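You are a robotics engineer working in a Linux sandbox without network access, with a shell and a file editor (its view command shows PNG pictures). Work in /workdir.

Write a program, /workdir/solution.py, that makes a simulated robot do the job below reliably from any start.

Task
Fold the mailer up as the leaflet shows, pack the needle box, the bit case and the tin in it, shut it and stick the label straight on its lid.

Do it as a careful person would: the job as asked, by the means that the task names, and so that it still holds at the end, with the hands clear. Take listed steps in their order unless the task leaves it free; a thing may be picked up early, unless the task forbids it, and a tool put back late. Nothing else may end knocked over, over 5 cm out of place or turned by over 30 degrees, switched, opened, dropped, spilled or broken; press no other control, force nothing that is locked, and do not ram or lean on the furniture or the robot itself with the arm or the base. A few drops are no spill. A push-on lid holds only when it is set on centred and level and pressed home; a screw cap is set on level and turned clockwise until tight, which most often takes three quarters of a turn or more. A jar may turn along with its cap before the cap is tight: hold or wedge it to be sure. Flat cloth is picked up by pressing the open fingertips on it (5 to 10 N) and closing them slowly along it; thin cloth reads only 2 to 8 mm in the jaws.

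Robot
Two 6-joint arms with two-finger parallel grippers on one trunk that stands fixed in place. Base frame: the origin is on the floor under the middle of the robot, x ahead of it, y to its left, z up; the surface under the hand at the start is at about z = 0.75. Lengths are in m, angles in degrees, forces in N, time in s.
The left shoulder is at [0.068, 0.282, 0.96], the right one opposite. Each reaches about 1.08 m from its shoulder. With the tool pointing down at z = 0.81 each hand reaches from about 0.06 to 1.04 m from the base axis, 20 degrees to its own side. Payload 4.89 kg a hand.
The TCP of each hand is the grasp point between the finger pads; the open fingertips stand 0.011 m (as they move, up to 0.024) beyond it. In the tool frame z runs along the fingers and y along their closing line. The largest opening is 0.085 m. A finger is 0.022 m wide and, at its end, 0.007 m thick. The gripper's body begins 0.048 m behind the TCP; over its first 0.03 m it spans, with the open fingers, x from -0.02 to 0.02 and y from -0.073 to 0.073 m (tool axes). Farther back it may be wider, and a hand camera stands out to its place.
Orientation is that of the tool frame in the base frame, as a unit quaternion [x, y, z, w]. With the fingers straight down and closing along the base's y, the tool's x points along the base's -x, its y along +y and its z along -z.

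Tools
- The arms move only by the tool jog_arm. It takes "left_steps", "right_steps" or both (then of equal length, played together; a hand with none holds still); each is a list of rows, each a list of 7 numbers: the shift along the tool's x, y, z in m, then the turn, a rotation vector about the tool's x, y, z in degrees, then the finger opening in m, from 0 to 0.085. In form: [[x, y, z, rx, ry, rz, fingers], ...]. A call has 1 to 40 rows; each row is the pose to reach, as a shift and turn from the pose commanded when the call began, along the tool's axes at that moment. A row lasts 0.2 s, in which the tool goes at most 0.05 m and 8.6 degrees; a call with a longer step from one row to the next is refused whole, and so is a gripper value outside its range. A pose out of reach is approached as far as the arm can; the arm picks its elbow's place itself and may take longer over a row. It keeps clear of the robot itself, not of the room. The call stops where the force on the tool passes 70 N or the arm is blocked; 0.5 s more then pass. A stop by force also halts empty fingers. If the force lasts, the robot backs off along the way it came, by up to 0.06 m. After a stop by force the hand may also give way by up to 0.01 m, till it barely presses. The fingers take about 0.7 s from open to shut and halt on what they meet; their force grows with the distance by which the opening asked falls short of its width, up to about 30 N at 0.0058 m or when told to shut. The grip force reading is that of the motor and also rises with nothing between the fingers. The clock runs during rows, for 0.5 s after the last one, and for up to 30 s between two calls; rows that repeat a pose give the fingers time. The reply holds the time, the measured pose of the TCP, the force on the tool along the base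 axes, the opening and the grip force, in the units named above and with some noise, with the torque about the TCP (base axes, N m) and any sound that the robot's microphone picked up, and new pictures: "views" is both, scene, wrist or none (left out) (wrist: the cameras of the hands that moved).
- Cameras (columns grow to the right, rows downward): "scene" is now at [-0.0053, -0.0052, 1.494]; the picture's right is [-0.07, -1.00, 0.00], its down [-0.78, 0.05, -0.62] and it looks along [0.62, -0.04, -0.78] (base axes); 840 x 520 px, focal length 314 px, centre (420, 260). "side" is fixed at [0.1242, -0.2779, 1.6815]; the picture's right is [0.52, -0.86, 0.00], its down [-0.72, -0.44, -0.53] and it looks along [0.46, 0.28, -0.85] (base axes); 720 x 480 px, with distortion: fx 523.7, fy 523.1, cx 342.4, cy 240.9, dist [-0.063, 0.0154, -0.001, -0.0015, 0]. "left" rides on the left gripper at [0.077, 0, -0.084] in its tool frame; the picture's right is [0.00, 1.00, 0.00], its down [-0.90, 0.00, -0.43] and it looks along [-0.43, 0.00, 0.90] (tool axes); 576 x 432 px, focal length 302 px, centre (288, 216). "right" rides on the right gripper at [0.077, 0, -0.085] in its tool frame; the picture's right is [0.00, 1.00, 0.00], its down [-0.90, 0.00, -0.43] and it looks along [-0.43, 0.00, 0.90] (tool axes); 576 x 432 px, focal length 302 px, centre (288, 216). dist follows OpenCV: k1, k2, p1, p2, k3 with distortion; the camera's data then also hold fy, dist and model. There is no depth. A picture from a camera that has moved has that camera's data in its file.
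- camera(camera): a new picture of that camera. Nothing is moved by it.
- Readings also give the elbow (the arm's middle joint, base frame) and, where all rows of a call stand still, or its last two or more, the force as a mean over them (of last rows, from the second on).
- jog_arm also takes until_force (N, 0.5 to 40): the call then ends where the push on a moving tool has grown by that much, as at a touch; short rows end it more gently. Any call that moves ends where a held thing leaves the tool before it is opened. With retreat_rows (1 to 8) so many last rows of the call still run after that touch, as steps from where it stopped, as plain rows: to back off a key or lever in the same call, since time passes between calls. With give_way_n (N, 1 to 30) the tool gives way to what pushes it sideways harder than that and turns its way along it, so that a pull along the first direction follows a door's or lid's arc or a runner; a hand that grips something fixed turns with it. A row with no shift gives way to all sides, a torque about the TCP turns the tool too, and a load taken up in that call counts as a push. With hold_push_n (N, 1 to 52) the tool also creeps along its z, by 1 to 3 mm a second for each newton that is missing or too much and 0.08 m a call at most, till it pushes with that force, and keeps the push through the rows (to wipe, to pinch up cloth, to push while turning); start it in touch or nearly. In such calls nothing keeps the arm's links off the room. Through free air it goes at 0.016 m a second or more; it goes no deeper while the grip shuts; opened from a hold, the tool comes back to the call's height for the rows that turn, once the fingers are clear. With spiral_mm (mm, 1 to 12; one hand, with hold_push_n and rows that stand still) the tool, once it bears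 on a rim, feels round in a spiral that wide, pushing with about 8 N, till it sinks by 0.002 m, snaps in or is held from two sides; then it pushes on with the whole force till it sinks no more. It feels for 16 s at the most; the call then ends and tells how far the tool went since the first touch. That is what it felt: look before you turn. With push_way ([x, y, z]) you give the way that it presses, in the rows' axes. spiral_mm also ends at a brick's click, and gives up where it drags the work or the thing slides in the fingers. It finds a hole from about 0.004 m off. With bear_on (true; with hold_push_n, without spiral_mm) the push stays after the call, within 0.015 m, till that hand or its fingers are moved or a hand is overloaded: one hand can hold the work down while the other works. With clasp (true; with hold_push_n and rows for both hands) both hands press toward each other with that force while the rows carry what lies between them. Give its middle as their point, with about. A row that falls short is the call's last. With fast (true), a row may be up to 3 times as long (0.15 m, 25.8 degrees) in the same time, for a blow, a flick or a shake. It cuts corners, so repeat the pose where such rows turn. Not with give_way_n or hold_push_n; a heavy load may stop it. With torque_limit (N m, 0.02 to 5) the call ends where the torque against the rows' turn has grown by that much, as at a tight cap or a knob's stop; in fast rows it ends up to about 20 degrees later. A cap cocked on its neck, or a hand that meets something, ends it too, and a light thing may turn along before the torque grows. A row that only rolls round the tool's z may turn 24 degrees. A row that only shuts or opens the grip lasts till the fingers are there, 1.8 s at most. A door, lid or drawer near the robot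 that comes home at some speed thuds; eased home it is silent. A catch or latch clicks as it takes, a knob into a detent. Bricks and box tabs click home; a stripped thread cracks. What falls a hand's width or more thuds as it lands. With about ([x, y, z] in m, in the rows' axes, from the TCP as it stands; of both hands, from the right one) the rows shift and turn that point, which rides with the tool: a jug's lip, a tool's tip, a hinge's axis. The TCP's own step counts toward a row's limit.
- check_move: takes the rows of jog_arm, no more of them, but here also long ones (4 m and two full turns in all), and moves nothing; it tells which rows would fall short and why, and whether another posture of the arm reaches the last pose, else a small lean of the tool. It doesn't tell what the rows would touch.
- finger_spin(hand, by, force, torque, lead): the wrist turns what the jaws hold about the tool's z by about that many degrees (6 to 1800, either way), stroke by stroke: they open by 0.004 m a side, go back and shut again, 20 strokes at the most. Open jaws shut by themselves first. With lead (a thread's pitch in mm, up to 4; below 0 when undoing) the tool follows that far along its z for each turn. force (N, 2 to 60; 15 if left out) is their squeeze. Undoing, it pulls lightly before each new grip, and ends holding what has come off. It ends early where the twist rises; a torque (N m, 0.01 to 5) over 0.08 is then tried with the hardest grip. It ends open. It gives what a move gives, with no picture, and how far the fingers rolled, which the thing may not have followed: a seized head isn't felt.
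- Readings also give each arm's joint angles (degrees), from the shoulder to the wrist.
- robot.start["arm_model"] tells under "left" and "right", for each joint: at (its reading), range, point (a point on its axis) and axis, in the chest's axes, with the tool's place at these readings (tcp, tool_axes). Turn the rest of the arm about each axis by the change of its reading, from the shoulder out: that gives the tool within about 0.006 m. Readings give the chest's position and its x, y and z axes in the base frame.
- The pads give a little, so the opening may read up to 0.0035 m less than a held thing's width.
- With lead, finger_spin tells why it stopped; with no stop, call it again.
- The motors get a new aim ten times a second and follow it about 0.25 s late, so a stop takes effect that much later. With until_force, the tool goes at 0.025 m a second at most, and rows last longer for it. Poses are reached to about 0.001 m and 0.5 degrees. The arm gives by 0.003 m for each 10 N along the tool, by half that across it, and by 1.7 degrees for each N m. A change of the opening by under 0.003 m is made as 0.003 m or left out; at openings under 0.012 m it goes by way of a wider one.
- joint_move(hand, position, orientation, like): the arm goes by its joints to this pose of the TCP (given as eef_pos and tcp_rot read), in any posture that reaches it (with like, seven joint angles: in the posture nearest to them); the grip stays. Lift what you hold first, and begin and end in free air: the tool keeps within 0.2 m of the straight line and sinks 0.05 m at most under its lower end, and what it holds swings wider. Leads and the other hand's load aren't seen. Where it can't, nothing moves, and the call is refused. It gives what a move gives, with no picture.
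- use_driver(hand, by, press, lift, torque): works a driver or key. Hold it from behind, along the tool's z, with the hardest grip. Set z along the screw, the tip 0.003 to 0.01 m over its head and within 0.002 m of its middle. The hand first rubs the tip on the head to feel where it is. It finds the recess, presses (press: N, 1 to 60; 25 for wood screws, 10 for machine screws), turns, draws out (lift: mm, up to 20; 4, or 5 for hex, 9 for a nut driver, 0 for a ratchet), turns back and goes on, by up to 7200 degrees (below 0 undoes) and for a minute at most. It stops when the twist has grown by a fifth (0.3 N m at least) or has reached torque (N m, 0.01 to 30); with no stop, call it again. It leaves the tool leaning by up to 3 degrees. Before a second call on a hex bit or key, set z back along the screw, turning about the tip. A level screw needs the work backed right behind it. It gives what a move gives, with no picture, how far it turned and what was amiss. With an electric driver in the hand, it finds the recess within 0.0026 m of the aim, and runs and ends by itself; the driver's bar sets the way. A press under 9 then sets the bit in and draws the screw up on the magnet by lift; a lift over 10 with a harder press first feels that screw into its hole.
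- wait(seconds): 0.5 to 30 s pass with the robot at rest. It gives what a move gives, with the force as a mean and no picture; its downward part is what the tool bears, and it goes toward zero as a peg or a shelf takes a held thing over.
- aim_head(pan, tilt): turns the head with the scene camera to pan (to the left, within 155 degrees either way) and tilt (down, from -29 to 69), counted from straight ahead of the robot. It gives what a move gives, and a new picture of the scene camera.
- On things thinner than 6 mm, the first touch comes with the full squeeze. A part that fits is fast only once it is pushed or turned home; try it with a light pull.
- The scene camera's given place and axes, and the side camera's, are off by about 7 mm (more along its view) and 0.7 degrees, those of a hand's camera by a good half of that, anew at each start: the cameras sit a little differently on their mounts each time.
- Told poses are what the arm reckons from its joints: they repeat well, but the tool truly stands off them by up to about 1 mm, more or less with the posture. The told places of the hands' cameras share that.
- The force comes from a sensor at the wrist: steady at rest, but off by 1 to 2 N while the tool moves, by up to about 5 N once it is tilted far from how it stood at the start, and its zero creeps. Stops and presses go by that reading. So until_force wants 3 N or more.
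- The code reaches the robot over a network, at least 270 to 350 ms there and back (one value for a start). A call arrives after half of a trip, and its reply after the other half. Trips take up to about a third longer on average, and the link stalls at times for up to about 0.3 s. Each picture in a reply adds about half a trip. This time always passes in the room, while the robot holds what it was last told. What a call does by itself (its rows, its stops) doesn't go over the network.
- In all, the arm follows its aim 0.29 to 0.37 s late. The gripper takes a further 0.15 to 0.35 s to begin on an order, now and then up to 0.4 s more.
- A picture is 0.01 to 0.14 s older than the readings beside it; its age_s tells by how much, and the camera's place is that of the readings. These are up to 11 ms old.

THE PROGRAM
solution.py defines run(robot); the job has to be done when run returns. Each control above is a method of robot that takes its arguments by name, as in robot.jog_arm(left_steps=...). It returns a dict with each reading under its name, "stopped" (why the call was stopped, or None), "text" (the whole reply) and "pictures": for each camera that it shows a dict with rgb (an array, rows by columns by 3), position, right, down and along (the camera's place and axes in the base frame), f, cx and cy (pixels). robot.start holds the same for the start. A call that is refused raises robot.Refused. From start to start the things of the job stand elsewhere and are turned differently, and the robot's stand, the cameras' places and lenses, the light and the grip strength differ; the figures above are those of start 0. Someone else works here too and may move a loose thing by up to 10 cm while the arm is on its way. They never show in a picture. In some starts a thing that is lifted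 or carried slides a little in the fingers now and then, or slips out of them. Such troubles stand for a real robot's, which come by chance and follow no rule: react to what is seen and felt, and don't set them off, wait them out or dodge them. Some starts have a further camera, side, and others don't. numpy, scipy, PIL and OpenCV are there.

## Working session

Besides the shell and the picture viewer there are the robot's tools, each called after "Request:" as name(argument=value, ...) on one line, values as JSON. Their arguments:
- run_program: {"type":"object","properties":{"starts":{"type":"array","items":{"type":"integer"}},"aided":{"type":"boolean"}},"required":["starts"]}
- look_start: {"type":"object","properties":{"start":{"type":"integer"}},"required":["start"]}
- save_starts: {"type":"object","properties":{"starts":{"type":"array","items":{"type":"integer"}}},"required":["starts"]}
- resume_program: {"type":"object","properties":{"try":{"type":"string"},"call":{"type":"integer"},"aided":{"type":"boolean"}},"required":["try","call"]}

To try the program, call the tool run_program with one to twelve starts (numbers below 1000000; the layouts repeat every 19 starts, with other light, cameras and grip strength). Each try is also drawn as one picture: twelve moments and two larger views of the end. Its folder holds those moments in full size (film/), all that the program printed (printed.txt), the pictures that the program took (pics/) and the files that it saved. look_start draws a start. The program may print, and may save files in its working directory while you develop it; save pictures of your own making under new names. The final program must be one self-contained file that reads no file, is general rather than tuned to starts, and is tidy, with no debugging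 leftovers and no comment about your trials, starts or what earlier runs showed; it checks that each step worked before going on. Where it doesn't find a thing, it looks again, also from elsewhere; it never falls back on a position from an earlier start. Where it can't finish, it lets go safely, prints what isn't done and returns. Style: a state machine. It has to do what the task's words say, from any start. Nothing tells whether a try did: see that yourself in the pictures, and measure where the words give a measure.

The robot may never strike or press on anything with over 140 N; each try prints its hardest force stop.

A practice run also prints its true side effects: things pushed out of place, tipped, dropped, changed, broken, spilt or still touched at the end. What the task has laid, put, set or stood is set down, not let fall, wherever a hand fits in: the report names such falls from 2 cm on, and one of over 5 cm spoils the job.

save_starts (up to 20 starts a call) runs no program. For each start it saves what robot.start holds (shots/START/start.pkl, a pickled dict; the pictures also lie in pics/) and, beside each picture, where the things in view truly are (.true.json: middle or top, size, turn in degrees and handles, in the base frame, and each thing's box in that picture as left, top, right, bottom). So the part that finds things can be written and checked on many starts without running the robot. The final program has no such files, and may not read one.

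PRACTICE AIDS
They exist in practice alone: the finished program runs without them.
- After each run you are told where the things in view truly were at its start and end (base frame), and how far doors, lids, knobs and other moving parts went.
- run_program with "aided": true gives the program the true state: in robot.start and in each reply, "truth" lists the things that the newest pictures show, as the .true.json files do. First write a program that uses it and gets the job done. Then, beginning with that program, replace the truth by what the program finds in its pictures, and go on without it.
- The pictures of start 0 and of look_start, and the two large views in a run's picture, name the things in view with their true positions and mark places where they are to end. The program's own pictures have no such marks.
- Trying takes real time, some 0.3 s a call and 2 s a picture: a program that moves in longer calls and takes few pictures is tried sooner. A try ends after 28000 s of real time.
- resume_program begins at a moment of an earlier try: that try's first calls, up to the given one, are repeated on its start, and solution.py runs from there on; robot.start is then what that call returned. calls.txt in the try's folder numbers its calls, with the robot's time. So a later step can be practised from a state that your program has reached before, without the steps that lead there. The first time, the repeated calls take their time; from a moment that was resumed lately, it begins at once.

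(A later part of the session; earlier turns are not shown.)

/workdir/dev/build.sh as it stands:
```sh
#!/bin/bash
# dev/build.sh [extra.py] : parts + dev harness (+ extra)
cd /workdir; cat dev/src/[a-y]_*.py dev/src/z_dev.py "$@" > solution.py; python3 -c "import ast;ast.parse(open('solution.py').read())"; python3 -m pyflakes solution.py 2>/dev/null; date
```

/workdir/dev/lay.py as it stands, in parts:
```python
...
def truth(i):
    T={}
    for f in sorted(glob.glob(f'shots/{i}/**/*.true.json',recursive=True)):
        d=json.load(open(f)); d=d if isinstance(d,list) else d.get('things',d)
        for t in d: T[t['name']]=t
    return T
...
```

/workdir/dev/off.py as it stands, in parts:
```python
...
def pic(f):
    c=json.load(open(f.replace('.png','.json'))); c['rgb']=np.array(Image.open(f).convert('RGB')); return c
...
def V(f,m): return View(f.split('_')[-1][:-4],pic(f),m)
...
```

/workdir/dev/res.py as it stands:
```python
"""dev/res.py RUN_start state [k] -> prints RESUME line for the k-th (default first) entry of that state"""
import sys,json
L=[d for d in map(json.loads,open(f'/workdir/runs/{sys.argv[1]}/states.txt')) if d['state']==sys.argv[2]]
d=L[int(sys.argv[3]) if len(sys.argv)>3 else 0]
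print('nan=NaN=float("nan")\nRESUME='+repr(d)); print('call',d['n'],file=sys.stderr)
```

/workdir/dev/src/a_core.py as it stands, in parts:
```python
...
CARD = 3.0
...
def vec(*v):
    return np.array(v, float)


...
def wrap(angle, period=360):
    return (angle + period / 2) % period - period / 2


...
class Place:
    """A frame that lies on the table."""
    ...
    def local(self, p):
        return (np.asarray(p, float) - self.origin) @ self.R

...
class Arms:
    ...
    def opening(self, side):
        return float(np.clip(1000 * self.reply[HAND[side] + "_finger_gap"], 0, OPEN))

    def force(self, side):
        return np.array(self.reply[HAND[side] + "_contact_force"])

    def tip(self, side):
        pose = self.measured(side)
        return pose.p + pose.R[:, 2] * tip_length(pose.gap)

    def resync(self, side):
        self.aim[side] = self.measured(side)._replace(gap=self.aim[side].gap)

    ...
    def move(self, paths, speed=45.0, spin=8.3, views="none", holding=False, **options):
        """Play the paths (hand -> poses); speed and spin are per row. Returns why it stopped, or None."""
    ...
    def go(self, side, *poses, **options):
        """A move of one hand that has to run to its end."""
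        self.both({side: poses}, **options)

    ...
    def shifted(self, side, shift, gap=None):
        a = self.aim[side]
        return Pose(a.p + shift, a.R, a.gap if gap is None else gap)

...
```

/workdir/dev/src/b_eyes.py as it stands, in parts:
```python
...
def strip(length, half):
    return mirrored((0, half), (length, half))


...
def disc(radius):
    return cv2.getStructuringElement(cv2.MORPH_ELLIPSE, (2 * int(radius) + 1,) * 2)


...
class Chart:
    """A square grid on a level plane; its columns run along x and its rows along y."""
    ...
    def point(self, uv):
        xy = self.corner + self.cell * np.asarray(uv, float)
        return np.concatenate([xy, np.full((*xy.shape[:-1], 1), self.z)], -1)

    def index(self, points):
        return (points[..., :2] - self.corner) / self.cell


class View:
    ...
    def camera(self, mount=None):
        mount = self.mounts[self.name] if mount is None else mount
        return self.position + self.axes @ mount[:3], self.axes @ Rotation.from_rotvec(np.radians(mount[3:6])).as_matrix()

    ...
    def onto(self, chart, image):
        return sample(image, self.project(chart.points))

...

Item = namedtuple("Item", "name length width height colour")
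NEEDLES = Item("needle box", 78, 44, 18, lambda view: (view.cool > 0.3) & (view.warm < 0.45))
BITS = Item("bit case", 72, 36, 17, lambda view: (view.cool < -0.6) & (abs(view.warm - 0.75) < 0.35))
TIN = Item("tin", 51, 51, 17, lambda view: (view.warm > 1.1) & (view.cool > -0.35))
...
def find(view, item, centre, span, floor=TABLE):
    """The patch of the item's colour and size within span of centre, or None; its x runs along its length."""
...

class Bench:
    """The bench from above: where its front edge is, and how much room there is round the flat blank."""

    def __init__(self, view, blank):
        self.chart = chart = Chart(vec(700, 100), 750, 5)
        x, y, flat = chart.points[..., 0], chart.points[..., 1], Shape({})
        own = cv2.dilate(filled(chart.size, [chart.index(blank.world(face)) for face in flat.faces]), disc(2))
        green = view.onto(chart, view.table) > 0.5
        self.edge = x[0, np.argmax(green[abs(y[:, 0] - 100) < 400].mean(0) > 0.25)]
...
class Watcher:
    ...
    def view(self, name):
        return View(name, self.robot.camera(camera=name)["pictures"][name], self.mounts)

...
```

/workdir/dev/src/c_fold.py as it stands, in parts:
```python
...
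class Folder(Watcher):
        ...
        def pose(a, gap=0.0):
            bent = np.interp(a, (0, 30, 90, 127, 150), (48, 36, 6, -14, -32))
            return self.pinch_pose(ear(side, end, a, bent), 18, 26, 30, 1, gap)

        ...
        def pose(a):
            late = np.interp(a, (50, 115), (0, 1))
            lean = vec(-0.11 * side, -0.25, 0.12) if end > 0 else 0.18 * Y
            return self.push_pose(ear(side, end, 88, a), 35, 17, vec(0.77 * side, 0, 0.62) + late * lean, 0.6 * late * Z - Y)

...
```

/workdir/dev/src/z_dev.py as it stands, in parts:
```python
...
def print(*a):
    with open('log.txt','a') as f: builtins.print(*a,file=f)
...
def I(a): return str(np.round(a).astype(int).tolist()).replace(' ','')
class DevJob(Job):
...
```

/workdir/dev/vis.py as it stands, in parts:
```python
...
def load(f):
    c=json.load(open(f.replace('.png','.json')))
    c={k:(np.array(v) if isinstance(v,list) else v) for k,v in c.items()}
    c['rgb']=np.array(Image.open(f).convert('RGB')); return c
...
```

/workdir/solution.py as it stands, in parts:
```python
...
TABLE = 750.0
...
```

```bash
cd /workdir && python3 dev/res.py 034_start20 square > /tmp/x.py; cat >> /tmp/x.py <<'E'
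def slide(self, way, diagonal):
    arms = self.arms; b=self.box
    def P(x,y,z): return b.pose(vec(x,y,z),Z,-Y)
    def show(t,st): print(t,I(b.local(arms.tip(-1))*10),'F',I(arms.force(-1)@b.R),'g',round(arms.opening(-1),1),st and st[:110])
    arms.go(-1,P(-200,-90,100),P(-200,-90,20),P(-200,-90,4))
    for z in -2,-1,-0.5:
      for d in (vec(1,0,0),vec(0,1,0)):
        for uf in 8,16,35:
          for sg in (1,-1):
            c=vec(-205,-85,0); a=c-sg*12*d; e=c+sg*12*d
            arms.resync(-1); arms.go(-1,arms.shifted(-1,4*Z),P(a[0],a[1],4),P(a[0],a[1],z),P(a[0],a[1],z),speed=10)
            f=arms.force(-1)[2]
            st=arms.move({-1:[P(e[0],e[1],z)]},speed=4.5,until_force=uf)
            show(f'z{z} d{I(sg*d)} uf{uf} fz{f:.0f}',st)
    raise RuntimeError
DevJob.slide=slide
E
dev/build.sh /tmp/x.py
```

```text
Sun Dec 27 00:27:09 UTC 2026call 59
```

Request:
resume_program(try="034_start20", call=59)

```text
start 20: the program ran to its end; ended at 182 s after 44 calls; force stops 4, the hardest at 70 N; side effects: none; picture: runs/035_start20/film.png
truly, at the start (base frame, m): mailer middle [0.449, 0.074, 0.752], turned -94.0 degrees; needle box middle [0.446, 0.512, 0.759], turned 84.0 degrees; mailer inside top [0.453, 0.074, 0.753], turned -94.0 degrees; bit case middle [0.501, 0.411, 0.758], turned -122.0 degrees; tin middle [0.625, 0.321, 0.758], turned 17.0 degrees; label middle [0.529, -0.23, 0.826], turned -115.0 degrees; mailer right back ear middle [0.527, -0.051, 0.752], turned to -0.0 degrees (shut 90.0, open 0.0); mailer right lid wing middle [0.614, -0.05, 0.751], turned to 0.0 degrees (shut 90.0, open 0.0); label feeder middle [0.584, -0.256, 0.787], turned -115.0 degrees; mailer right outer wall middle [0.439, -0.058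, 0.752], turned to 0.0 degrees (shut 90.0, open 0.0); mailer right wall top middle [0.437, -0.095, 0.752], turned to -0.0 degrees (shut 90.0, open 0.0); mailer right inner wall middle [0.434, -0.132, 0.752], turned to -0.0 degrees (shut 90.0, open 0.0); mailer back wall middle [0.537, 0.068, 0.752], turned to 0.0 degrees (shut 90.0, open 0.0); mailer lid middle [0.623, 0.062, 0.751], turned to 0.0 degrees (shut 90.0, open 0.0); mailer right front ear middle [0.354, -0.038, 0.752], turned to 0.0 degrees (shut 90.0, open 0.0); mailer tuck flap middle [0.705, 0.056, 0.751], turned to 0.0 degrees (shut 90.0, open 0.0)
truly, at the end (base frame, m): mailer middle [0.449, 0.074, 0.752], turned -94.0 degrees; needle box middle [0.446, 0.512, 0.759], turned 84.0 degrees; mailer inside top [0.453, 0.074, 0.753], turned -94.0 degrees; bit case middle [0.551, 0.537, 0.758], turned -180.0 degrees; tin middle [0.668, 0.537, 0.758], turned 17.0 degrees; label middle [0.529, -0.23, 0.826], turned -115.0 degrees; mailer right inner wall middle [0.434, -0.132, 0.752], turned to -0.0 degrees (shut 90.0, open 0.0); mailer right wall top middle [0.437, -0.095, 0.752], turned to -0.0 degrees (shut 90.0, open 0.0); mailer left inner wall middle [0.463, 0.28, 0.752], turned to -0.0 degrees (shut 90.0, open 0.0); mailer left wall top middle [0.461, 0.243, 0.752], turned to -0.0 degrees (shut 90.0, open 0.0); mailer right outer wall middle [0.439, -0.058, 0.752], turned to 0.0 degrees (shut 90.0, open 0.0); mailer right front ear middle [0.354, -0.038, 0.752], turned to 0.0 degrees (shut 90.0, open 0.0); mailer left outer wall middle [0.458, 0.206, 0.752], turned to 0.0 degrees (shut 90.0, open 0.0); mailer left front ear middle [0.371, 0.199, 0.752], turned to 0.0 degrees (shut 90.0, open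 0.0); mailer right back ear middle [0.527, -0.051, 0.752], turned to -0.0 degrees (shut 90.0, open 0.0); mailer left back ear middle [0.543, 0.186, 0.752], turned to -0.0 degrees (shut 90.0, open 0.0)
truly, parts that move: mailer right back ear turns from 90 (shut) to 0 (open) degrees: -0 at the start, -0 to -0 on the way, -0 at the end; mailer right lid wing turns from 90 (shut) to 0 (open) degrees: 0 at the start, 0 to 0 on the way, 0 at the end; mailer right outer wall turns from 90 (shut) to 0 (open) degrees: 0 at the start, 0 to 0 on the way, 0 at the end; mailer right wall top turns from 90 (shut) to 0 (open) degrees: -0 at the start, -0 to -0 on the way, -0 at the end; mailer right inner wall turns from 90 (shut) to 0 (open) degrees: -0 at the start, -0 to -0 on the way, -0 at the end; mailer back wall turns from 90 (shut) to 0 (open) degrees: 0 at the start, 0 to 0 on the way, 0 at the end; mailer lid turns from 90 (shut) to 0 (open) degrees: 0 at the start, 0 to 0 on the way, 0 at the end; mailer right front ear turns from 90 (shut) to 0 (open) degrees: 0 at the start, 0 to 0 on the way, 0 at the end
left undone: square
```

```bash
cd /workdir && cat runs/035*/log.txt | cut -c1-170 | head -42
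```

```text
[100|59] STATE square
[102|61] sight 0.99 at 448.54 73.84 -93.87
[106|65] sight 0.99 at 448.91 73.55 -93.9
z-2 d[1,0,0] uf8 fz6 [-2154,-845,-1] F [4,0,4] g 0.0 stopped in row 3 (left hand): the force on the tool changed by as much as was asked; the commanded pose now li
z-2 d[-1,0,0] uf8 fz9 [-1990,-862,6] F [-1,-4,-2] g 0.0 stopped in row 3 (left hand): the force on the tool changed by as much as was asked; the commanded pose now li
Could not slide the blank to a free place: stopped in row 5 (left hand): the force on the tool passed its limit at 70 N (the readings are from after the stop); the comman
[121|71] trouble l[-217,-85,0] F[0,-4,8] g0 STOP:stopped in row 5 (left hand): the force on the tool passed its limit a
[125|73] STATE square
[129|75] sight 0.99 at 448.51 73.75 -93.87
[133|79] sight 0.99 at 448.86 73.59 -93.89
Could not slide the blank to a free place: stopped in row 5 (left hand): the force on the tool passed its limit at 70 N (the readings are from after the stop); the comman
[140|81] trouble l[-217,-85,0] F[0,0,1] g0 STOP:stopped in row 5 (left hand): the force on the tool passed its limit a
[144|83] STATE square
[148|85] sight 0.99 at 448.52 73.76 -93.87
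[152|89] sight 0.99 at 448.78 73.69 -93.89
Could not slide the blank to a free place: stopped in row 5 (left hand): the force on the tool passed its limit at 70 N (the readings are from after the stop); the comman
[158|91] trouble l[-217,-85,0] F[0,1,1] g0 STOP:stopped in row 5 (left hand): the force on the tool passed its limit a
[163|93] STATE square
[166|95] sight 0.99 at 448.54 73.84 -93.87
[170|99] sight 0.99 at 448.84 73.57 -93.88
Could not slide the blank to a free place: stopped in row 5 (left hand): the force on the tool passed its limit at 70 N (the readings are from after the stop); the comman
[177|101] trouble l[-217,-85,0] F[0,1,1] g5 STOP:stopped in row 5 (left hand): the force on the tool passed its limit a
END square
```

```bash
cd /workdir
grep -n -A22 "def slide" runs/029_start13/solution.py | cut -c1-170; for s in 13 15 17 18 2 9; do echo "== $s"; sed -n '/STATE square/,/STATE front wall/p' runs/029_start$s/log.txt | grep -v "sight\|STATE" | cut -c1-150; done
```

```text
646:    def slide(self, way, diagonal):
647-        """Stand the fingertips in two opposite notches of the flat blank and take it along the way."""
648-        arms = self.arms
649-
650-        def poses(*stations):
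651-            return {side: [place.pose(side * vec(NOTCH[0] + slack, diagonal * (NOTCH[1] + slack), 0) + z * Z, Z, -Y)
652-                           for place, slack, z in stations] for side in HAND}
653-
654-        arms.both(poses((self.box, 7, 120), (self.box, 7, 28)))
655-        self.confirm()
656-        arms.both(poses((self.box, 7, 0.6)), until_force=6)
657-        arms.both(poses((self.box, 0, 0.6), *[(place, 0, 0.6) for place in way]), speed=12, spin=3)
658-        self.box = way[-1]
659-        self.note("slid", 1)
660-        arms.both(poses((self.box, 5, 0.6), (self.box, 5, 30)), speed=10)
661-        self.retire()
662-
663-    def hold(self, side, spot, up, cam, gap, force=40, height=CARD):
664-        """Press the mailer to the table with the fingertips."""
665-        low = height + 4 + 11 * np.hypot(*unit(up)[:2])
666-        self.arms.arrive(side, *[self.box.pose(vec(*spot, z), up, cam, gap) for z in (120, 85)])
667-        self.arms.go(side, self.box.pose(vec(*spot, low), up, cam, gap), until_force=12)
668-        self.confirm()
== 13
Could not slide the blank to a free place: stopped in row 18 (right hand): the force on the tool passed its limit at 70 N (the readings are from after
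[121|74] trouble l[-221,-210,1] F[0,0,0] g0 M[-25,-4,2] STOP:stopped in row 18 (right hand): the force on the tool passed its limit
[152|88] slid r[154,70,2] F[4,-2,7] g0 M[187,60,-34]
Could not slide the blank to a free place: the blank did not follow
[156|94] trouble l[-284,-318,190] F[1,0,0] g0
[181|106] slid r[154,68,2] F[4,-1,7] g0 M[116,75,-30]
Could not slide the blank to a free place: the blank did not follow
[186|112] trouble l[-233,-278,190] F[1,1,1] g0
[214|124] slid r[154,-70,2] F[0,-1,6] g0 M[36,12,1]
Could not slide the blank to a free place: the blank did not follow
[218|130] trouble l[-264,-48,190] F[1,0,0] g0
END square
== 15
[119|69] slid r[154,-69,2] F[0,0,0] g0 M[151,21,1]
Could not slide the blank to a free place: the blank did not follow
[124|75] trouble l[-378,-61,190] F[0,0,-1] g0 M[-2,1,0]
[144|87] slid r[154,-70,2] F[2,0,3] g0 M[121,19,1]
Could not slide the blank to a free place: the blank did not follow
[149|93] trouble l[-349,-55,190] F[-1,0,-1] g0
[171|105] slid r[155,-70,2] F[6,-5,19] g0 M[74,12,1]
Could not slide the blank to a free place: the blank did not follow
[175|111] trouble l[-301,-51,190] F[-1,0,-1] g0
[195|123] slid r[154,-70,2] F[3,-1,7] g0 M[53,11,1]
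Could not slide the blank to a free place: the blank did not follow
[199|129] trouble l[-280,-50,189] F[-1,1,-1] g0
END square
== 17
[111|69] slid r[155,-67,1] F[2,0,3] g0 M[2,-7,3]
== 18
[120|70] slid r[153,-71,3] F[0,0,0] g0 M[123,51,23]
Could not slide the blank to a free place: the blank did not follow
[125|76] trouble l[-359,44,192] F[1,1,-2] g0
[150|88] slid r[155,-70,2] F[3,1,6] g0 M[68,32,8]
Could not slide the blank to a free place: the blank did not follow
[155|94] trouble l[-301,-35,189] F[0,1,-1] g0
[178|106] slid r[153,-69,2] F[3,1,6] g0 M[33,14,4]
Could not slide the blank to a free place: the blank did not follow
[183|112] trouble l[-263,-39,191] F[0,1,-2] g0
[205|124] slid r[154,-69,0] F[0,0,0] g0
== 2
[114|70] slid r[154,-69,3] F[1,-1,0] g0 M[59,50,3]
Could not slide the blank to a free place: the blank did not follow
[118|76] trouble l[-288,-81,190] F[1,2,0] g0
[139|88] slid r[154,-68,3] F[1,2,6] g0 M[29,21,5]
Could not slide the blank to a free place: the blank did not follow
[143|94] trouble l[-260,-41,190] F[2,1,0] g0
[165|106] slid r[155,-69,2] F[3,1,5] g0 M[16,9,3]
== 9
[113|72] slid r[153,-73,3] F[2,1,4] g0 M[88,14,27]
Could not slide the blank to a free place: the blank did not follow
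[118|78] trouble l[-306,88,190] F[0,0,1] g0
[140|90] slid r[154,-70,2] F[3,-3,7] g0 M[50,4,15]
Could not slide the blank to a free place: the blank did not follow
[144|96] trouble l[-279,25,190] F[-1,0,0] g0
[164|108] slid r[155,-70,3] F[3,0,6] g0 M[31,2,10]
Could not slide the blank to a free place: the blank did not follow
[169|114] trouble l[-262,-3,190] F[0,1,0] g0
[189|126] slid r[155,-69,3] F[4,1,8] g0 M[12,0,5]
```

```bash
cd /workdir && cat runs/034_start30/log.txt | cut -c1-230; echo; sed -n '/STATE needles/,$p' runs/034_start24/log.txt | cut -c1-200
```

```text
[0|0] STATE survey
[19|12] calibrated 0.99 err 0.6 -0.0 -0.1
[19|12] STATE clear
[25|14] sight 0.99 err 1.0 0.1 -0.0
[28|16] saw needle box err [0,1,0]
[30|18] saw needle box err [0,1,0]
[42|24] set needle box l[-455,-382,7] F[-1,0,0] g44
[45|27] STATE clear
[48|29] sight 0.99 err 0.9 0.2 -0.0
[52|31] saw bit case err [1,0,0]
[54|33] saw bit case err [0,0,0]
Could not move the things out of the way: stopped in row 5 (left hand): the held thing left the tool; the commanded pose is now the measured one
[64|38] trouble l[-230,-231,28] F[0,0,0] g0 STOP:stopped in row 5 (left hand): the held thing left the tool; the comman
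[70|41] STATE clear
[73|43] sight 0.99 err 0.9 0.2 -0.0
[77|45] saw bit case err [0,1,1]
[79|47] saw bit case err [0,1,0]
Could not move the things out of the way: stopped in row 2 (left hand): the held thing left the tool; the commanded pose is now the measured one
[86|51] trouble l[-155,-216,28] F[0,0,-1] g0 STOP:stopped in row 2 (left hand): the held thing left the tool; the comman
[92|54] STATE clear
[96|56] sight 0.99 err 0.9 0.2 -0.0
[99|58] saw tin err [1,0,0]
[102|60] saw tin err [2,-2,0]
Could not move the things out of the way: stopped in row 2 (left hand): the held thing left the tool; the commanded pose is now the measured one
[110|64] trouble l[-221,-186,27] F[0,0,-1] g39 STOP:stopped in row 2 (left hand): the held thing left the tool; the comman
[116|67] STATE clear
[120|69] sight 0.99 err 0.9 0.2 -0.0
[123|71] saw tin err [2,-1,0]
[125|73] saw tin err [3,0,0]
Could not move the things out of the way: stopped in row 1 (left hand): the force on the tool changed by as much as was asked; the commanded pose now lies on the row's line, as far along as the tool got
[129|75] trouble l[-217,-192,18] F[-1,0,2] g74
END clear

[624|319] STATE needles
[624|322] sight 0.85 err 0.0 -1.1 0.2
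[633|326] saw needle box err [0,0,0]
[635|328] saw needle box err [1,0,0]
[651|334] set needle box l[-22,3,10] F[0,-1,1] g44
[656|339] inside needle box at [-23,3,0] err [1,1,1]
[668|345] inside needle box at [-54,3,1] err [0,1,0]
[670|346] STATE bits
[670|349] sight 0.85 err -0.3 -1.1 0.2
[676|353] saw bit case err [-1,1,0]
[678|355] saw bit case err [0,1,0]
[693|361] set bit case l[26,3,9] F[0,0,1] g36
[699|366] inside bit case at [26,4,1] err [1,1,2]
[710|372] inside bit case NONE true [57,4,11] 0
Could not pack the bit case: the bit case is not in the box
[712|373] trouble l[-225,-46,191] F[0,1,-1] g50
[714|375] STATE bits
[714|378] sight 0.85 err -0.4 -1.0 0.3
[718|380] inside bit case NONE true [57,4,11] 0
[729|385] saw bit case err [1,-5,1]
Could not pack the bit case: the left hand does not get to its place
[733|387] trouble l[59,-1,32] F[-1,0,8] g48 M[11,4,-2] RIW=86 RWT=95
[741|390] STATE bits
[741|393] sight 0.83 err 0.1 -0.8 -0.2
[746|396] inside bit case NONE true [55,3,11] 0
[759|402] saw bit case err [1,-8,3]
[762|405] saw bit case err [2,-4,0]
[764|407] saw bit case err [3,-7,-3]
[765|409] saw bit case err [3,-2,-3]
[767|411] saw bit case err [3,-8,-2]
Could not pack the bit case: stopped in row 1 (left hand): the force on the tool changed by as much as was asked; the commanded pose now lies on the row's line, as far along as the tool got
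[771|413] trouble l[15,-4,16] F[0,-1,2] g64 M[-58,-7,-2] RIW=88 RWT=91
[777|416] STATE bits
[777|419] sight 0.88 err 0.1 -0.8 0.2
[781|421] inside bit case NONE true [59,4,11] 0
[794|427] saw bit case err [2,-3,-5]
Could not pack the bit case: the left hand does not get to its place
[797|429] trouble l[56,3,39] F[-2,0,2] g59 M[9,1,-1] RWT=93 RIW=86
END bits
```

View /workdir/runs/034_start30/film.png

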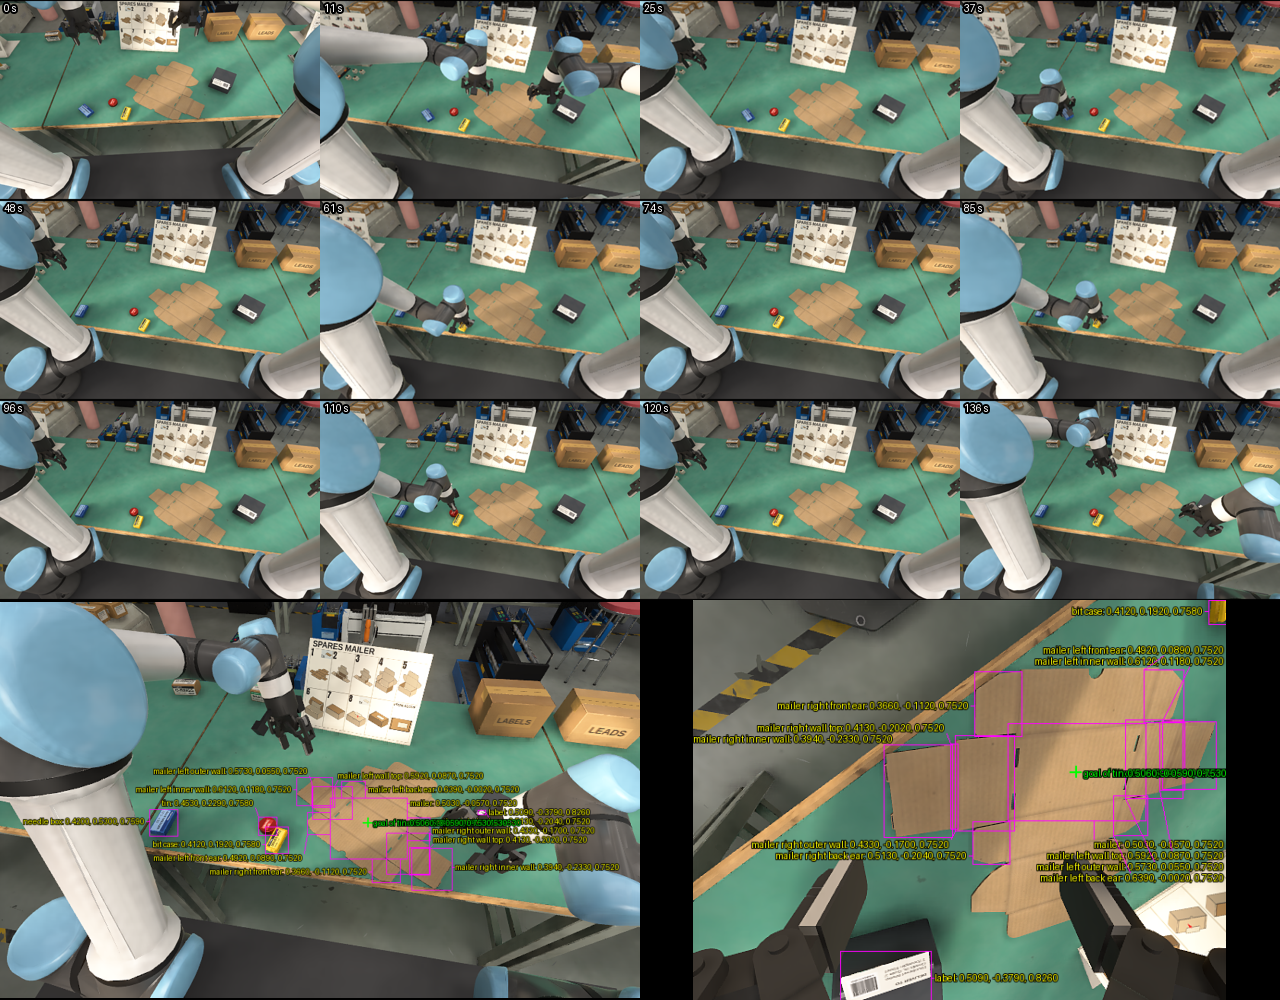

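```bash
cd /workdir && ls runs/034_start24/pics | awk 'NR>0' | grep left.png | tail -22 | tr '\n' ' '; grep -n camera runs/034_start24/calls.txt | awk '$2>690 && $2<722' | tr '\n' ' '; cat dev/off.py | head -30
```

```text
350_left.png 352_left.png 363_left.png 369_left.png 372_left.png 377_left.png 379_left.png 390_left.png 396_left.png 401_left.png 404_left.png 409_left.png 416_left.png 420_left.png 426_left.png 429_left.png 431_left.png 433_left.png 435_left.png 442_left.png 445_left.png 451_left.png 362:362 693.6 s camera 366:366 699.5 s camera 372:372 710.0 s camera 374:374 712.8 s camera 376:376 714.6 s camera 377:377 715.1 s camera 378:378 715.6 s camera 380:380 718.5 s camera import sys,glob,json,time; sys.path.insert(0,'/workdir/dev')
from PIL import Image
exec(''.join(open(f).read() for f in sorted(glob.glob('/workdir/dev/src/[a-b]*_*.py'))))
np.set_printoptions(precision=2,suppress=True,linewidth=200)
def pic(f):
    c=json.load(open(f.replace('.png','.json'))); c['rgb']=np.array(Image.open(f).convert('RGB')); return c
def newm(): return {k:np.zeros(7) for k in('scene','left','right')}
def V(f,m): return View(f.split('_')[-1][:-4],pic(f),m)
def draw(view,f,shape,place,reach=4,k=2):
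    im=cv2.resize(pic(f)['rgb'],None,fx=k,fy=k,interpolation=cv2.INTER_CUBIC)
    for face in shape.faces[::2]: cv2.polylines(im,[np.round((view.project(place.world(face))+.5)*k*8-4).clip(-3e4,3e4).astype(np.int32)],True,(255,255,0),1,cv2.LINE_AA,3)
    for u in view.edges(shape,place,reach)[2]: cv2.circle(im,tuple(np.round((u+.5)*k-.5).astype(int).tolist()),2,(255,0,0),-1)
    return im
```

```bash
cd /workdir && cat > /tmp/v.py <<'E'
import sys; sys.path.insert(0,'dev')
from off import *
S=[json.loads(l) for l in open('runs/034_start24/states.txt')]; S=[s for s in S if s['state']=='bits'][0]
m={k:np.array(v) for k,v in S['mounts'].items()}; box=Place(*S['box'])
out=[]
for f in sys.argv[1:]:
    f=f'runs/034_start24/pics/{f}_left.png'; v=V(f,m); print(f,find(v,BITS,box.origin,90,TABLE+CARD))
    im=pic(f)['rgb']; mk=BITS.colour(v); out.append(np.hstack([im,np.where(mk[...,None],im,0).astype(np.uint8)]))
Image.fromarray(np.vstack(out)).save('/tmp/m.png')
E
python3 /tmp/v.py 390 396 404
```

```text
runs/034_start24/pics/390_left.png <off.Place object at 0x7f15c4d1a490>
runs/034_start24/pics/396_left.png None
runs/034_start24/pics/404_left.png None
```

View /tmp/m.png

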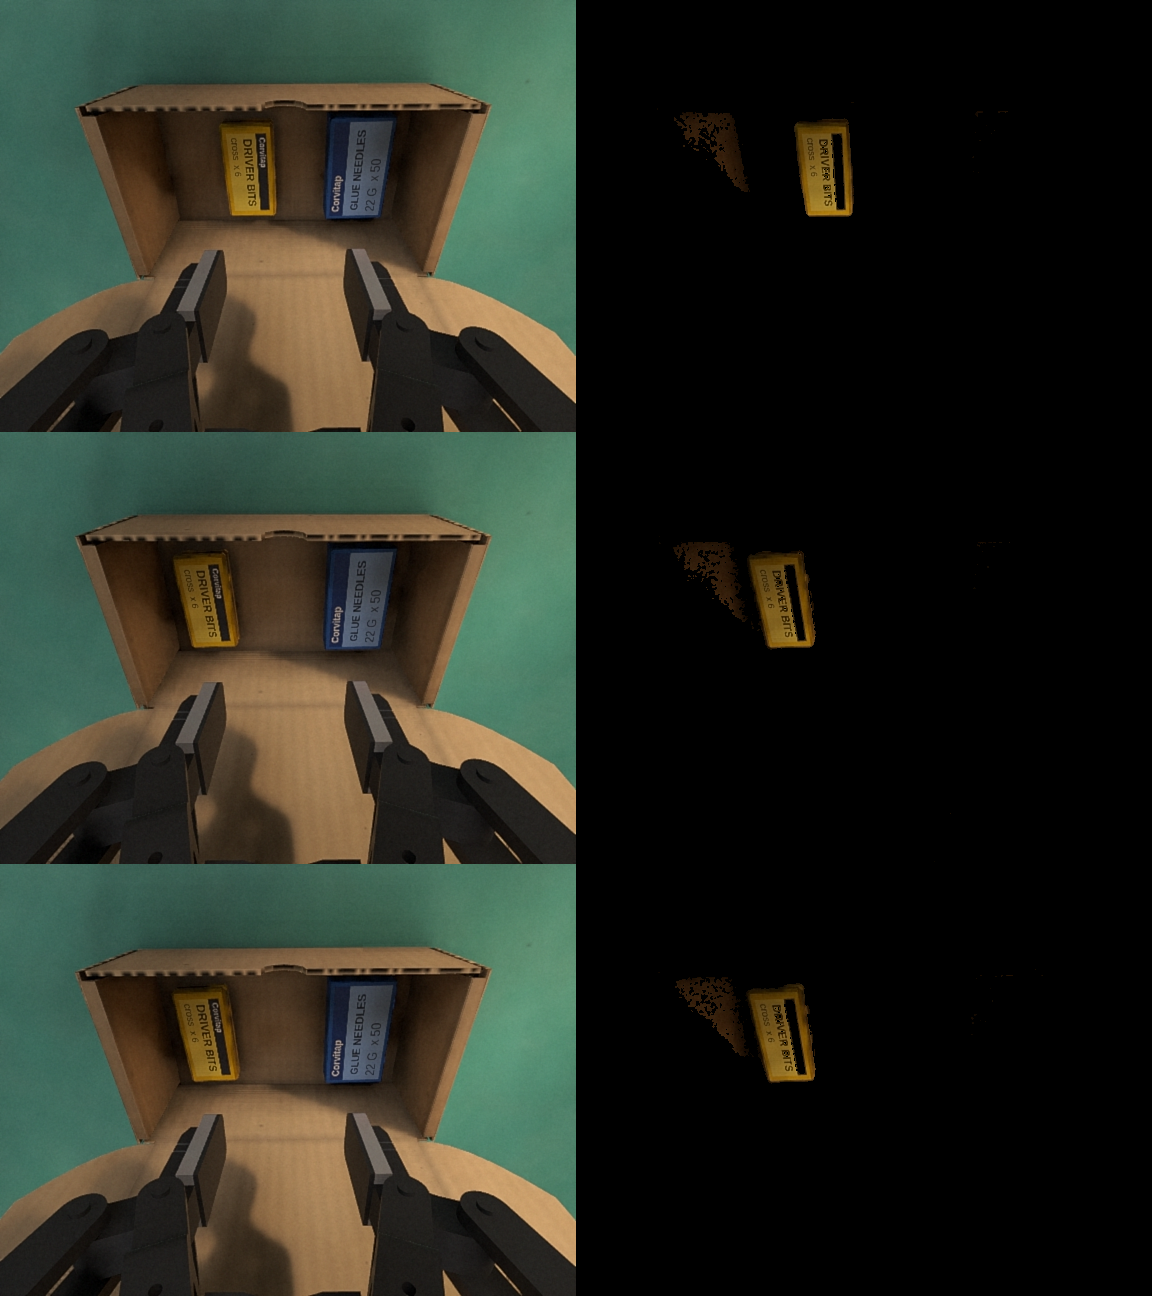

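```bash
cd /workdir && cat > dev/pset.py <<'E'
"""Pair the logged find calls with their pictures."""
import sys,re,os; sys.path.insert(0,'/workdir/dev')
from off import *
def cases(runs):
    for d in sorted(sum([glob.glob(f'/workdir/runs/{r}_start*') for r in runs],[])):
        if not os.path.exists(d+'/states.txt'): continue
        S=[json.loads(l) for l in open(d+'/states.txt')]
        cams=[int(l.split()[0]) for l in open(d+'/calls.txt') if l.split()[-1] in('camera','aim_head')]
        pics=sorted((p for p in os.listdir(d+'/pics') if p.endswith('.png') and not p.startswith('000')),key=lambda p:int(p.split('_')[0]))
        yield d,S,cams,pics
if __name__=='__main__':
    for d,S,cams,pics in cases(['034']): print(d,len(cams),len(pics),cams[:8],pics[:8],cams[-2:],pics[-2:])
E
python3 dev/pset.py | cut -c1-330 | head -3; head -14 runs/034_start24/calls.txt; cat runs/034_start24/pics/390_left.json | head -c 600
```

```text
/workdir/runs/034_start19 180 180 [2, 3, 5, 6, 8, 9, 11, 12] ['002_scene.png', '003_scene.png', '006_left.png', '007_right.png', '009_left.png', '010_right.png', '013_left.png', '014_right.png'] [545, 546] ['572_left.png', '573_right.png']
/workdir/runs/034_start20 201 201 [2, 3, 5, 6, 8, 9, 11, 12] ['002_scene.png', '003_scene.png', '005_left.png', '006_right.png', '009_left.png', '010_right.png', '013_left.png', '014_right.png'] [585, 586] ['607_left.png', '608_right.png']
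/workdir/runs/034_start22 193 193 [2, 3, 5, 6, 8, 9, 11, 12] ['002_scene.png', '003_scene.png', '006_left.png', '007_right.png', '009_left.png', '010_right.png', '013_left.png', '014_right.png'] [564, 565] ['589_left.png', '590_right.png']
1 4.1 s jog_arm
2 5.5 s aim_head
3 6.0 s camera
4 9.8 s jog_arm
5 10.1 s camera
6 10.6 s camera
7 13.3 s jog_arm
8 13.7 s camera
9 14.2 s camera
10 16.9 s jog_arm
11 17.2 s camera
12 17.7 s camera
13 22.6 s jog_arm
14 23.0 s camera
{"position": [0.4724, 0.1203, 0.9709], "right": [0.0507, 0.9987, 0.0065], "down": [0.8448, -0.0464, 0.5332], "along": [0.5328, -0.0216, -0.846], "f": 302.4, "cx": 288.0, "cy": 216.0, "age_s": 0.019}
```

```bash
cd /workdir && cat >> dev/pset.py <<'E'
def finds(runs):
    """(kind, item, picture file, mounts, box, line)"""
    for d,S,cams,pics in cases(runs):
        F=dict(zip(cams,pics))
        for l in open(d+'/log.txt'):
            m=re.match(r'\[\d+\|(\d+)\] (saw|inside) (needle box|bit case|tin)',l)
            if m and int(m[1]) in F:
                n=int(m[1]); s=[s for s in S if s['n']<=n][-1]
                yield m[2],{'n':NEEDLES,'b':BITS,'t':TIN}[m[3][0]],d+'/pics/'+F[n],{k:np.array(v) for k,v in s['mounts'].items()},Place(*s['box']),l.strip()
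E
cat > /tmp/v.py <<'E'
import sys; sys.path.insert(0,'dev')
from pset import *
import matplotlib; matplotlib.use('Agg'); import matplotlib.pyplot as plt
seen={}
for kind,item,f,m,box,l in finds(['031','034']):
    if kind=='inside' and item is TIN: seen[f.split('/')[3]]=(f,m,box)
seen['24']=('/workdir/runs/034_start24/pics/390_left.png',)+tuple([x[3:5] for x in finds(['034']) if '24' in x[2].split('/')[3]][-1])
fig,ax=plt.subplots(4,4,figsize=(14,12))
for a,(k,(f,m,box)) in zip(ax.ravel(),seen.items()):
    v=V(f,m); rgb=pic(f)['rgb']; sl=np.s_[110:230:2,110:460:2]
    a.scatter(v.warm[sl].ravel(),v.cool[sl].ravel(),c=rgb[sl].reshape(-1,3)/255*1.2%1.0001,s=3); a.set_xlim(-.6,2.4); a.set_ylim(-2.2,1.3); a.set_title(k); a.grid()
plt.tight_layout(); plt.savefig('/tmp/m.png',dpi=85)
E
python3 /tmp/v.py 2>&1 | tail -3
```

```text
    import matplotlib; matplotlib.use('Agg'); import matplotlib.pyplot as plt
    ^^^^^^^^^^^^^^^^^
ModuleNotFoundError: No module named 'matplotlib'
```

View /tmp/m.png

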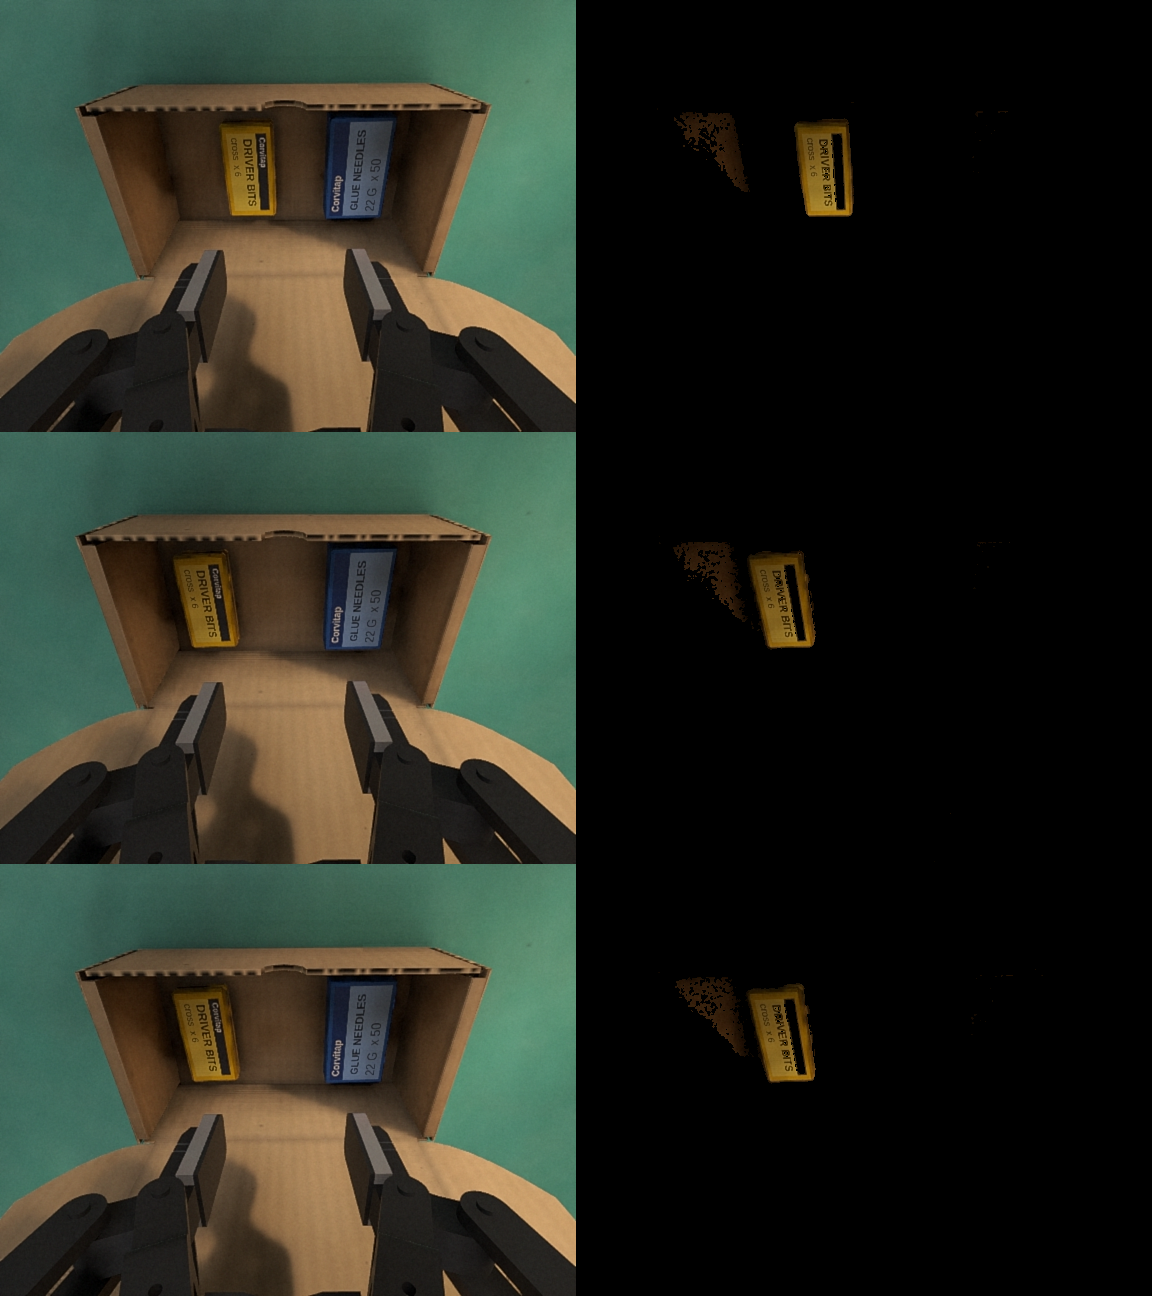

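```bash
cd /workdir && cat > /tmp/v.py <<'E'
import sys; sys.path.insert(0,'dev')
from pset import *
seen={}
for kind,item,f,m,box,l in finds(['031','034']):
    if kind=='inside' and item is TIN: seen[f.split('/')[3]]=(f,m,box)
seen['24']=('/workdir/runs/034_start24/pics/390_left.png',)+tuple([x[3:5] for x in finds(['034']) if '24' in x[2].split('/')[3]][-1])
W=240; im=np.full((3*280,5*W,3),255,np.uint8)
for i,(k,(f,m,box)) in enumerate(list(seen.items())[-15:]):
    v=V(f,m); rgb=pic(f)['rgb']; sl=np.s_[110:230,110:460]
    t=np.full((280,W,3),255,np.uint8); px=lambda w,c:(np.clip((w+.6)*80,0,W-1).astype(int),np.clip((1.3-c)*80,0,279).astype(int))
    for g in np.arange(-2,2.6,.5): x,y=px(np.array(g),np.array(g)); t[:,x]=215 if g else 120; t[y]=215 if g else 120
    x,y=px(v.warm[sl].ravel(),v.cool[sl].ravel()); t[y,x]=rgb[sl].reshape(-1,3); t[:,0]=0; t[0]=0
    cv2.putText(t,k,(100,14),0,.45,(0,0,0)); im[i//5*280:][:280,i%5*W:][:,:W]=t
Image.fromarray(im).save('/tmp/m.png')
E
python3 /tmp/v.py 2>&1 | tail -3
```

```text
(no output)
```

View /tmp/m.png

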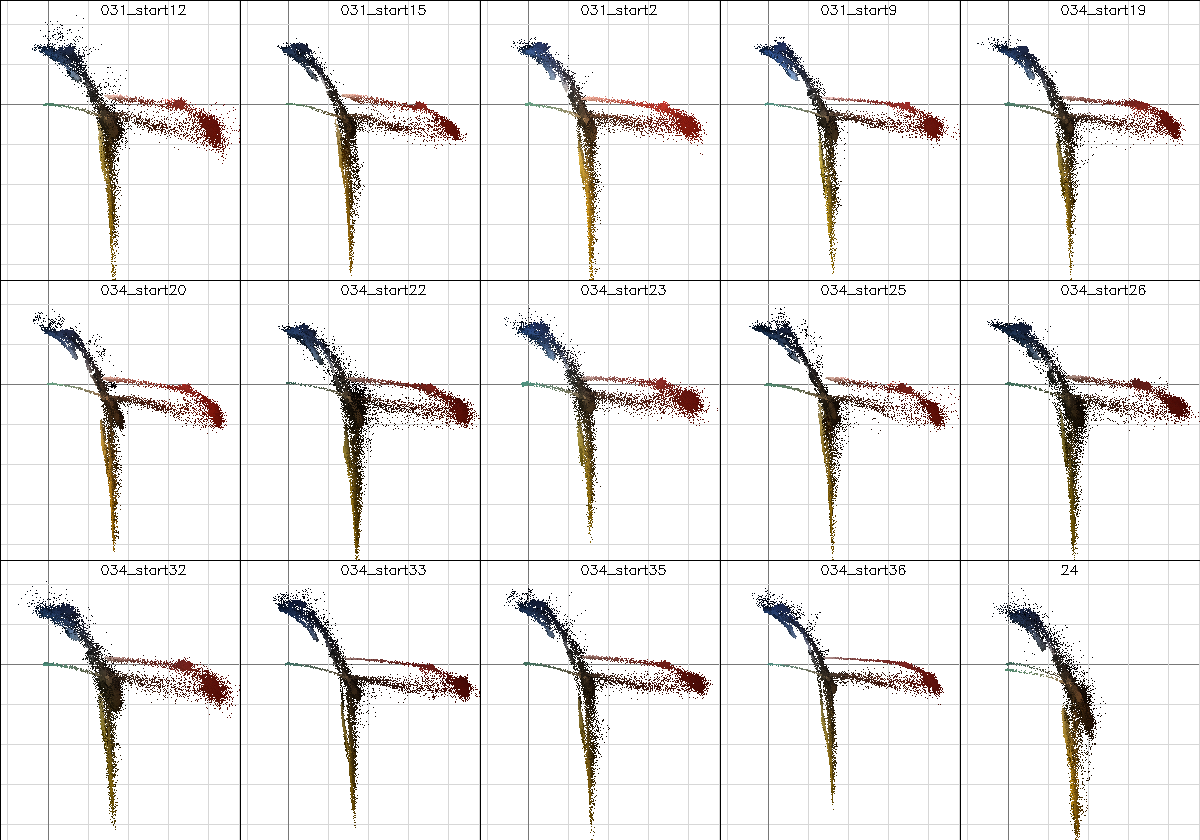

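```bash
cd /workdir && python3 - <<'E'
p='dev/src/b_eyes.py'; s=open(p).read()
a=s.index('Item = namedtuple('); b=s.index("class Bench:")
s=s[:a]+'''Item = namedtuple("Item", "name length width height colour")  # colour is positive on the thing
NEEDLES = Item("needle box", 78, 44, 18, lambda view: np.minimum(view.cool - 0.3, 0.6 - view.warm))
BITS = Item("bit case", 72, 36, 17, lambda view: -view.cool - np.maximum(0.6, 1.3 * view.warm - 0.3))
TIN = Item("tin", 51, 51, 17, lambda view: view.warm + 0.6 * np.minimum(0, view.cool) - 1.1)
LABEL = Item("label", 90, 44, 0, lambda view: view.white - 0.5)


def find(view, item, centre, span, floor=TABLE):
    """The patch of the item's colour and size within span of centre, or None; its x runs along its length."""
    chart = Chart(centre, span + 50, 2 if view.name == "scene" else 0.8, floor + 0.7 * item.height)
    least, best, swell = 12 + item.height, None, 0.2 * item.height - chart.cell
    for margin in 0, 0.2, -0.12:
        mask = (view.onto(chart, item.colour(view) > margin) > 0.5).astype(np.uint8)
        mask = ndimage.binary_fill_holes(cv2.morphologyEx(mask, cv2.MORPH_CLOSE, disc(6 / chart.cell)))
        mask = cv2.morphologyEx(mask.astype(np.uint8), cv2.MORPH_OPEN, disc(5 / chart.cell))
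        for contour in cv2.findContours(mask, cv2.RETR_EXTERNAL, cv2.CHAIN_APPROX_NONE)[0]:
            middle, (a, b), yaw = cv2.minAreaRect(contour)
            misfit = np.linalg.norm(vec(max(a, b), min(a, b)) * chart.cell - swell - (item.length, item.width))
            if misfit < least and 0 < contour.min() and contour.max() < chart.size[0] - 1:
                least, best = misfit, Place(*chart.point(middle)[:2], wrap(yaw + 90 * (b > a), 180), floor)
        if least < 9:
            break
    return best


'''+s[b:]
open(p,'w').write(s)
E
cat > /tmp/v.py <<'E'
import sys; sys.path.insert(0,'dev')
from pset import *
O={}; exec(open('backup/src_034/a_core.py').read()+open('backup/src_034/b_eyes.py').read(),O)
R=defaultdict(list)
for kind,item,f,m,box,l in finds(['031','034']):
    v=V(f,m); oi=[O[k] for k in('NEEDLES','BITS','TIN') if O[k].name==item.name][0]
    if kind=='inside': a=(box.origin,90,TABLE+CARD)
    else:
        p,ax=v.camera(); a=(p+ax[:,2]*(TABLE-p[2])/ax[2,2],130)
    new=find(v,item,*a); old=O['find'](v,oi,*a)
    e=re.search(r'err \[(.*?)\]',l)
    if e and old and new:
        e=np.array(eval(e[1]),float); d=np.array([*(new.origin-old.origin)[:2],wrap(new.yaw-old.yaw,180)*(item is not TIN)]); R[kind,item.name].append([*e,*(e+d)])
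    else: print(f.split('/')[3],l[:70],'new',new and box.local(new.origin).round(),'old',old and 1)
for k,r in R.items(): r=np.array(r); print(k,len(r),'mean',r.mean(0),'p90',np.percentile(abs(r),90,axis=0),'max',abs(r).max(0))
# scene + false positives
from lay import truth
import pickle
for st in range(19):
    T=truth(st); S=pickle.load(open(f'shots/{st}/start.pkl','rb'))
for d,S,cams,pics in cases(['031','034']):
    m={k:np.array(v) for k,v in S[1]['mounts'].items()}; v=V(d+'/pics/'+[p for p in pics if 'scene' in p][2],m); T=truth(int(d.split('start')[1])%19)
    o=[]
    for item in NEEDLES,BITS,TIN:
        p=find(v,item,vec(600,300),350); o.append(p and int(np.linalg.norm(p.origin[:2]-np.array(T[item.name]['centre'][:2])*1000)))
    print(d[14:],o,end='; ')
E
python3 /tmp/v.py 2>&1 | tail -30
```

```text
031_start2 [844|448] inside tin NONE true [-441,-33,8] 0 new None old None
034_start22 [751|395] inside tin NONE true [-503,77,8] 0 new None old None
034_start24 [710|372] inside bit case NONE true [57,4,11] 0 new [57.  5.  3.] old None
034_start24 [718|380] inside bit case NONE true [57,4,11] 0 new [57.  4.  3.] old None
034_start24 [746|396] inside bit case NONE true [55,3,11] 0 new [69.  5.  3.] old None
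034_start24 [781|421] inside bit case NONE true [59,4,11] 0 new [-0. -6.  3.] old None
('saw', 'bit case') 84 mean [-0.27 -0.43 -0.23 -0.26  0.11 -0.14] p90 [2. 2. 1. 2. 1. 1.] max [ 6.   11.    5.    5.98 11.    2.25]
('saw', 'tin') 79 mean [ 1.33 -0.03  0.    1.39  0.05  0.  ] p90 [3.   1.2  0.   3.   1.28 0.  ] max [3.  3.  0.  3.2 4.  0. ]
('saw', 'needle box') 66 mean [ 0.14 -0.3   0.    0.14 -0.3   0.  ] p90 [1.5 1.  1.  1.5 1.  1. ] max [ 6. 12.  1.  6. 12.  1.]
('inside', 'needle box') 30 mean [ 1.07  0.2  -0.1   1.02  0.22 -0.06] p90 [2.   1.   1.   2.04 1.07 1.35] max [3.   1.   2.   2.96 1.22 2.01]
('inside', 'bit case') 29 mean [ 0.28 -0.45 -0.17  0.34 -0.47 -0.34] p90 [1.   1.   1.2  1.26 1.42 1.96] max [2.   1.   5.   1.92 2.86 5.27]
('inside', 'tin') 14 mean [ 0.5   0.29  0.    1.   -0.09  0.  ] p90 [2.   1.   0.   2.15 0.95 0.  ] max [2.  4.  0.  2.6 1.  0. ]
031_start1 [5, 3, 1]; 031_start12 [3, 5, 1]; 031_start13 [0, 7, 1]; 031_start15 [1, 6, 1]; 031_start17 [23, 8, 2]; 031_start2 [21, 6, 4]; 031_start5 [5, 7, 2]; 031_start9 [14, 6, 0]; 034_start19 [5, 8, 4]; 034_start20 [10, 7, 1]; 034_start22 [18, 8, 4]; 034_start23 [18, 8, 3]; 034_start24 [5, 7, 2]; 034_start25 [3, 6, 2]; 034_start26 [11, 4, 0]; 034_start30 [1, 16, 1]; 034_start32 [0, 6, 1]; 034_start33 [20, 8, 4]; 034_start35 [4, 8, 4]; 034_start36 [8, 6, 2]; 
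```

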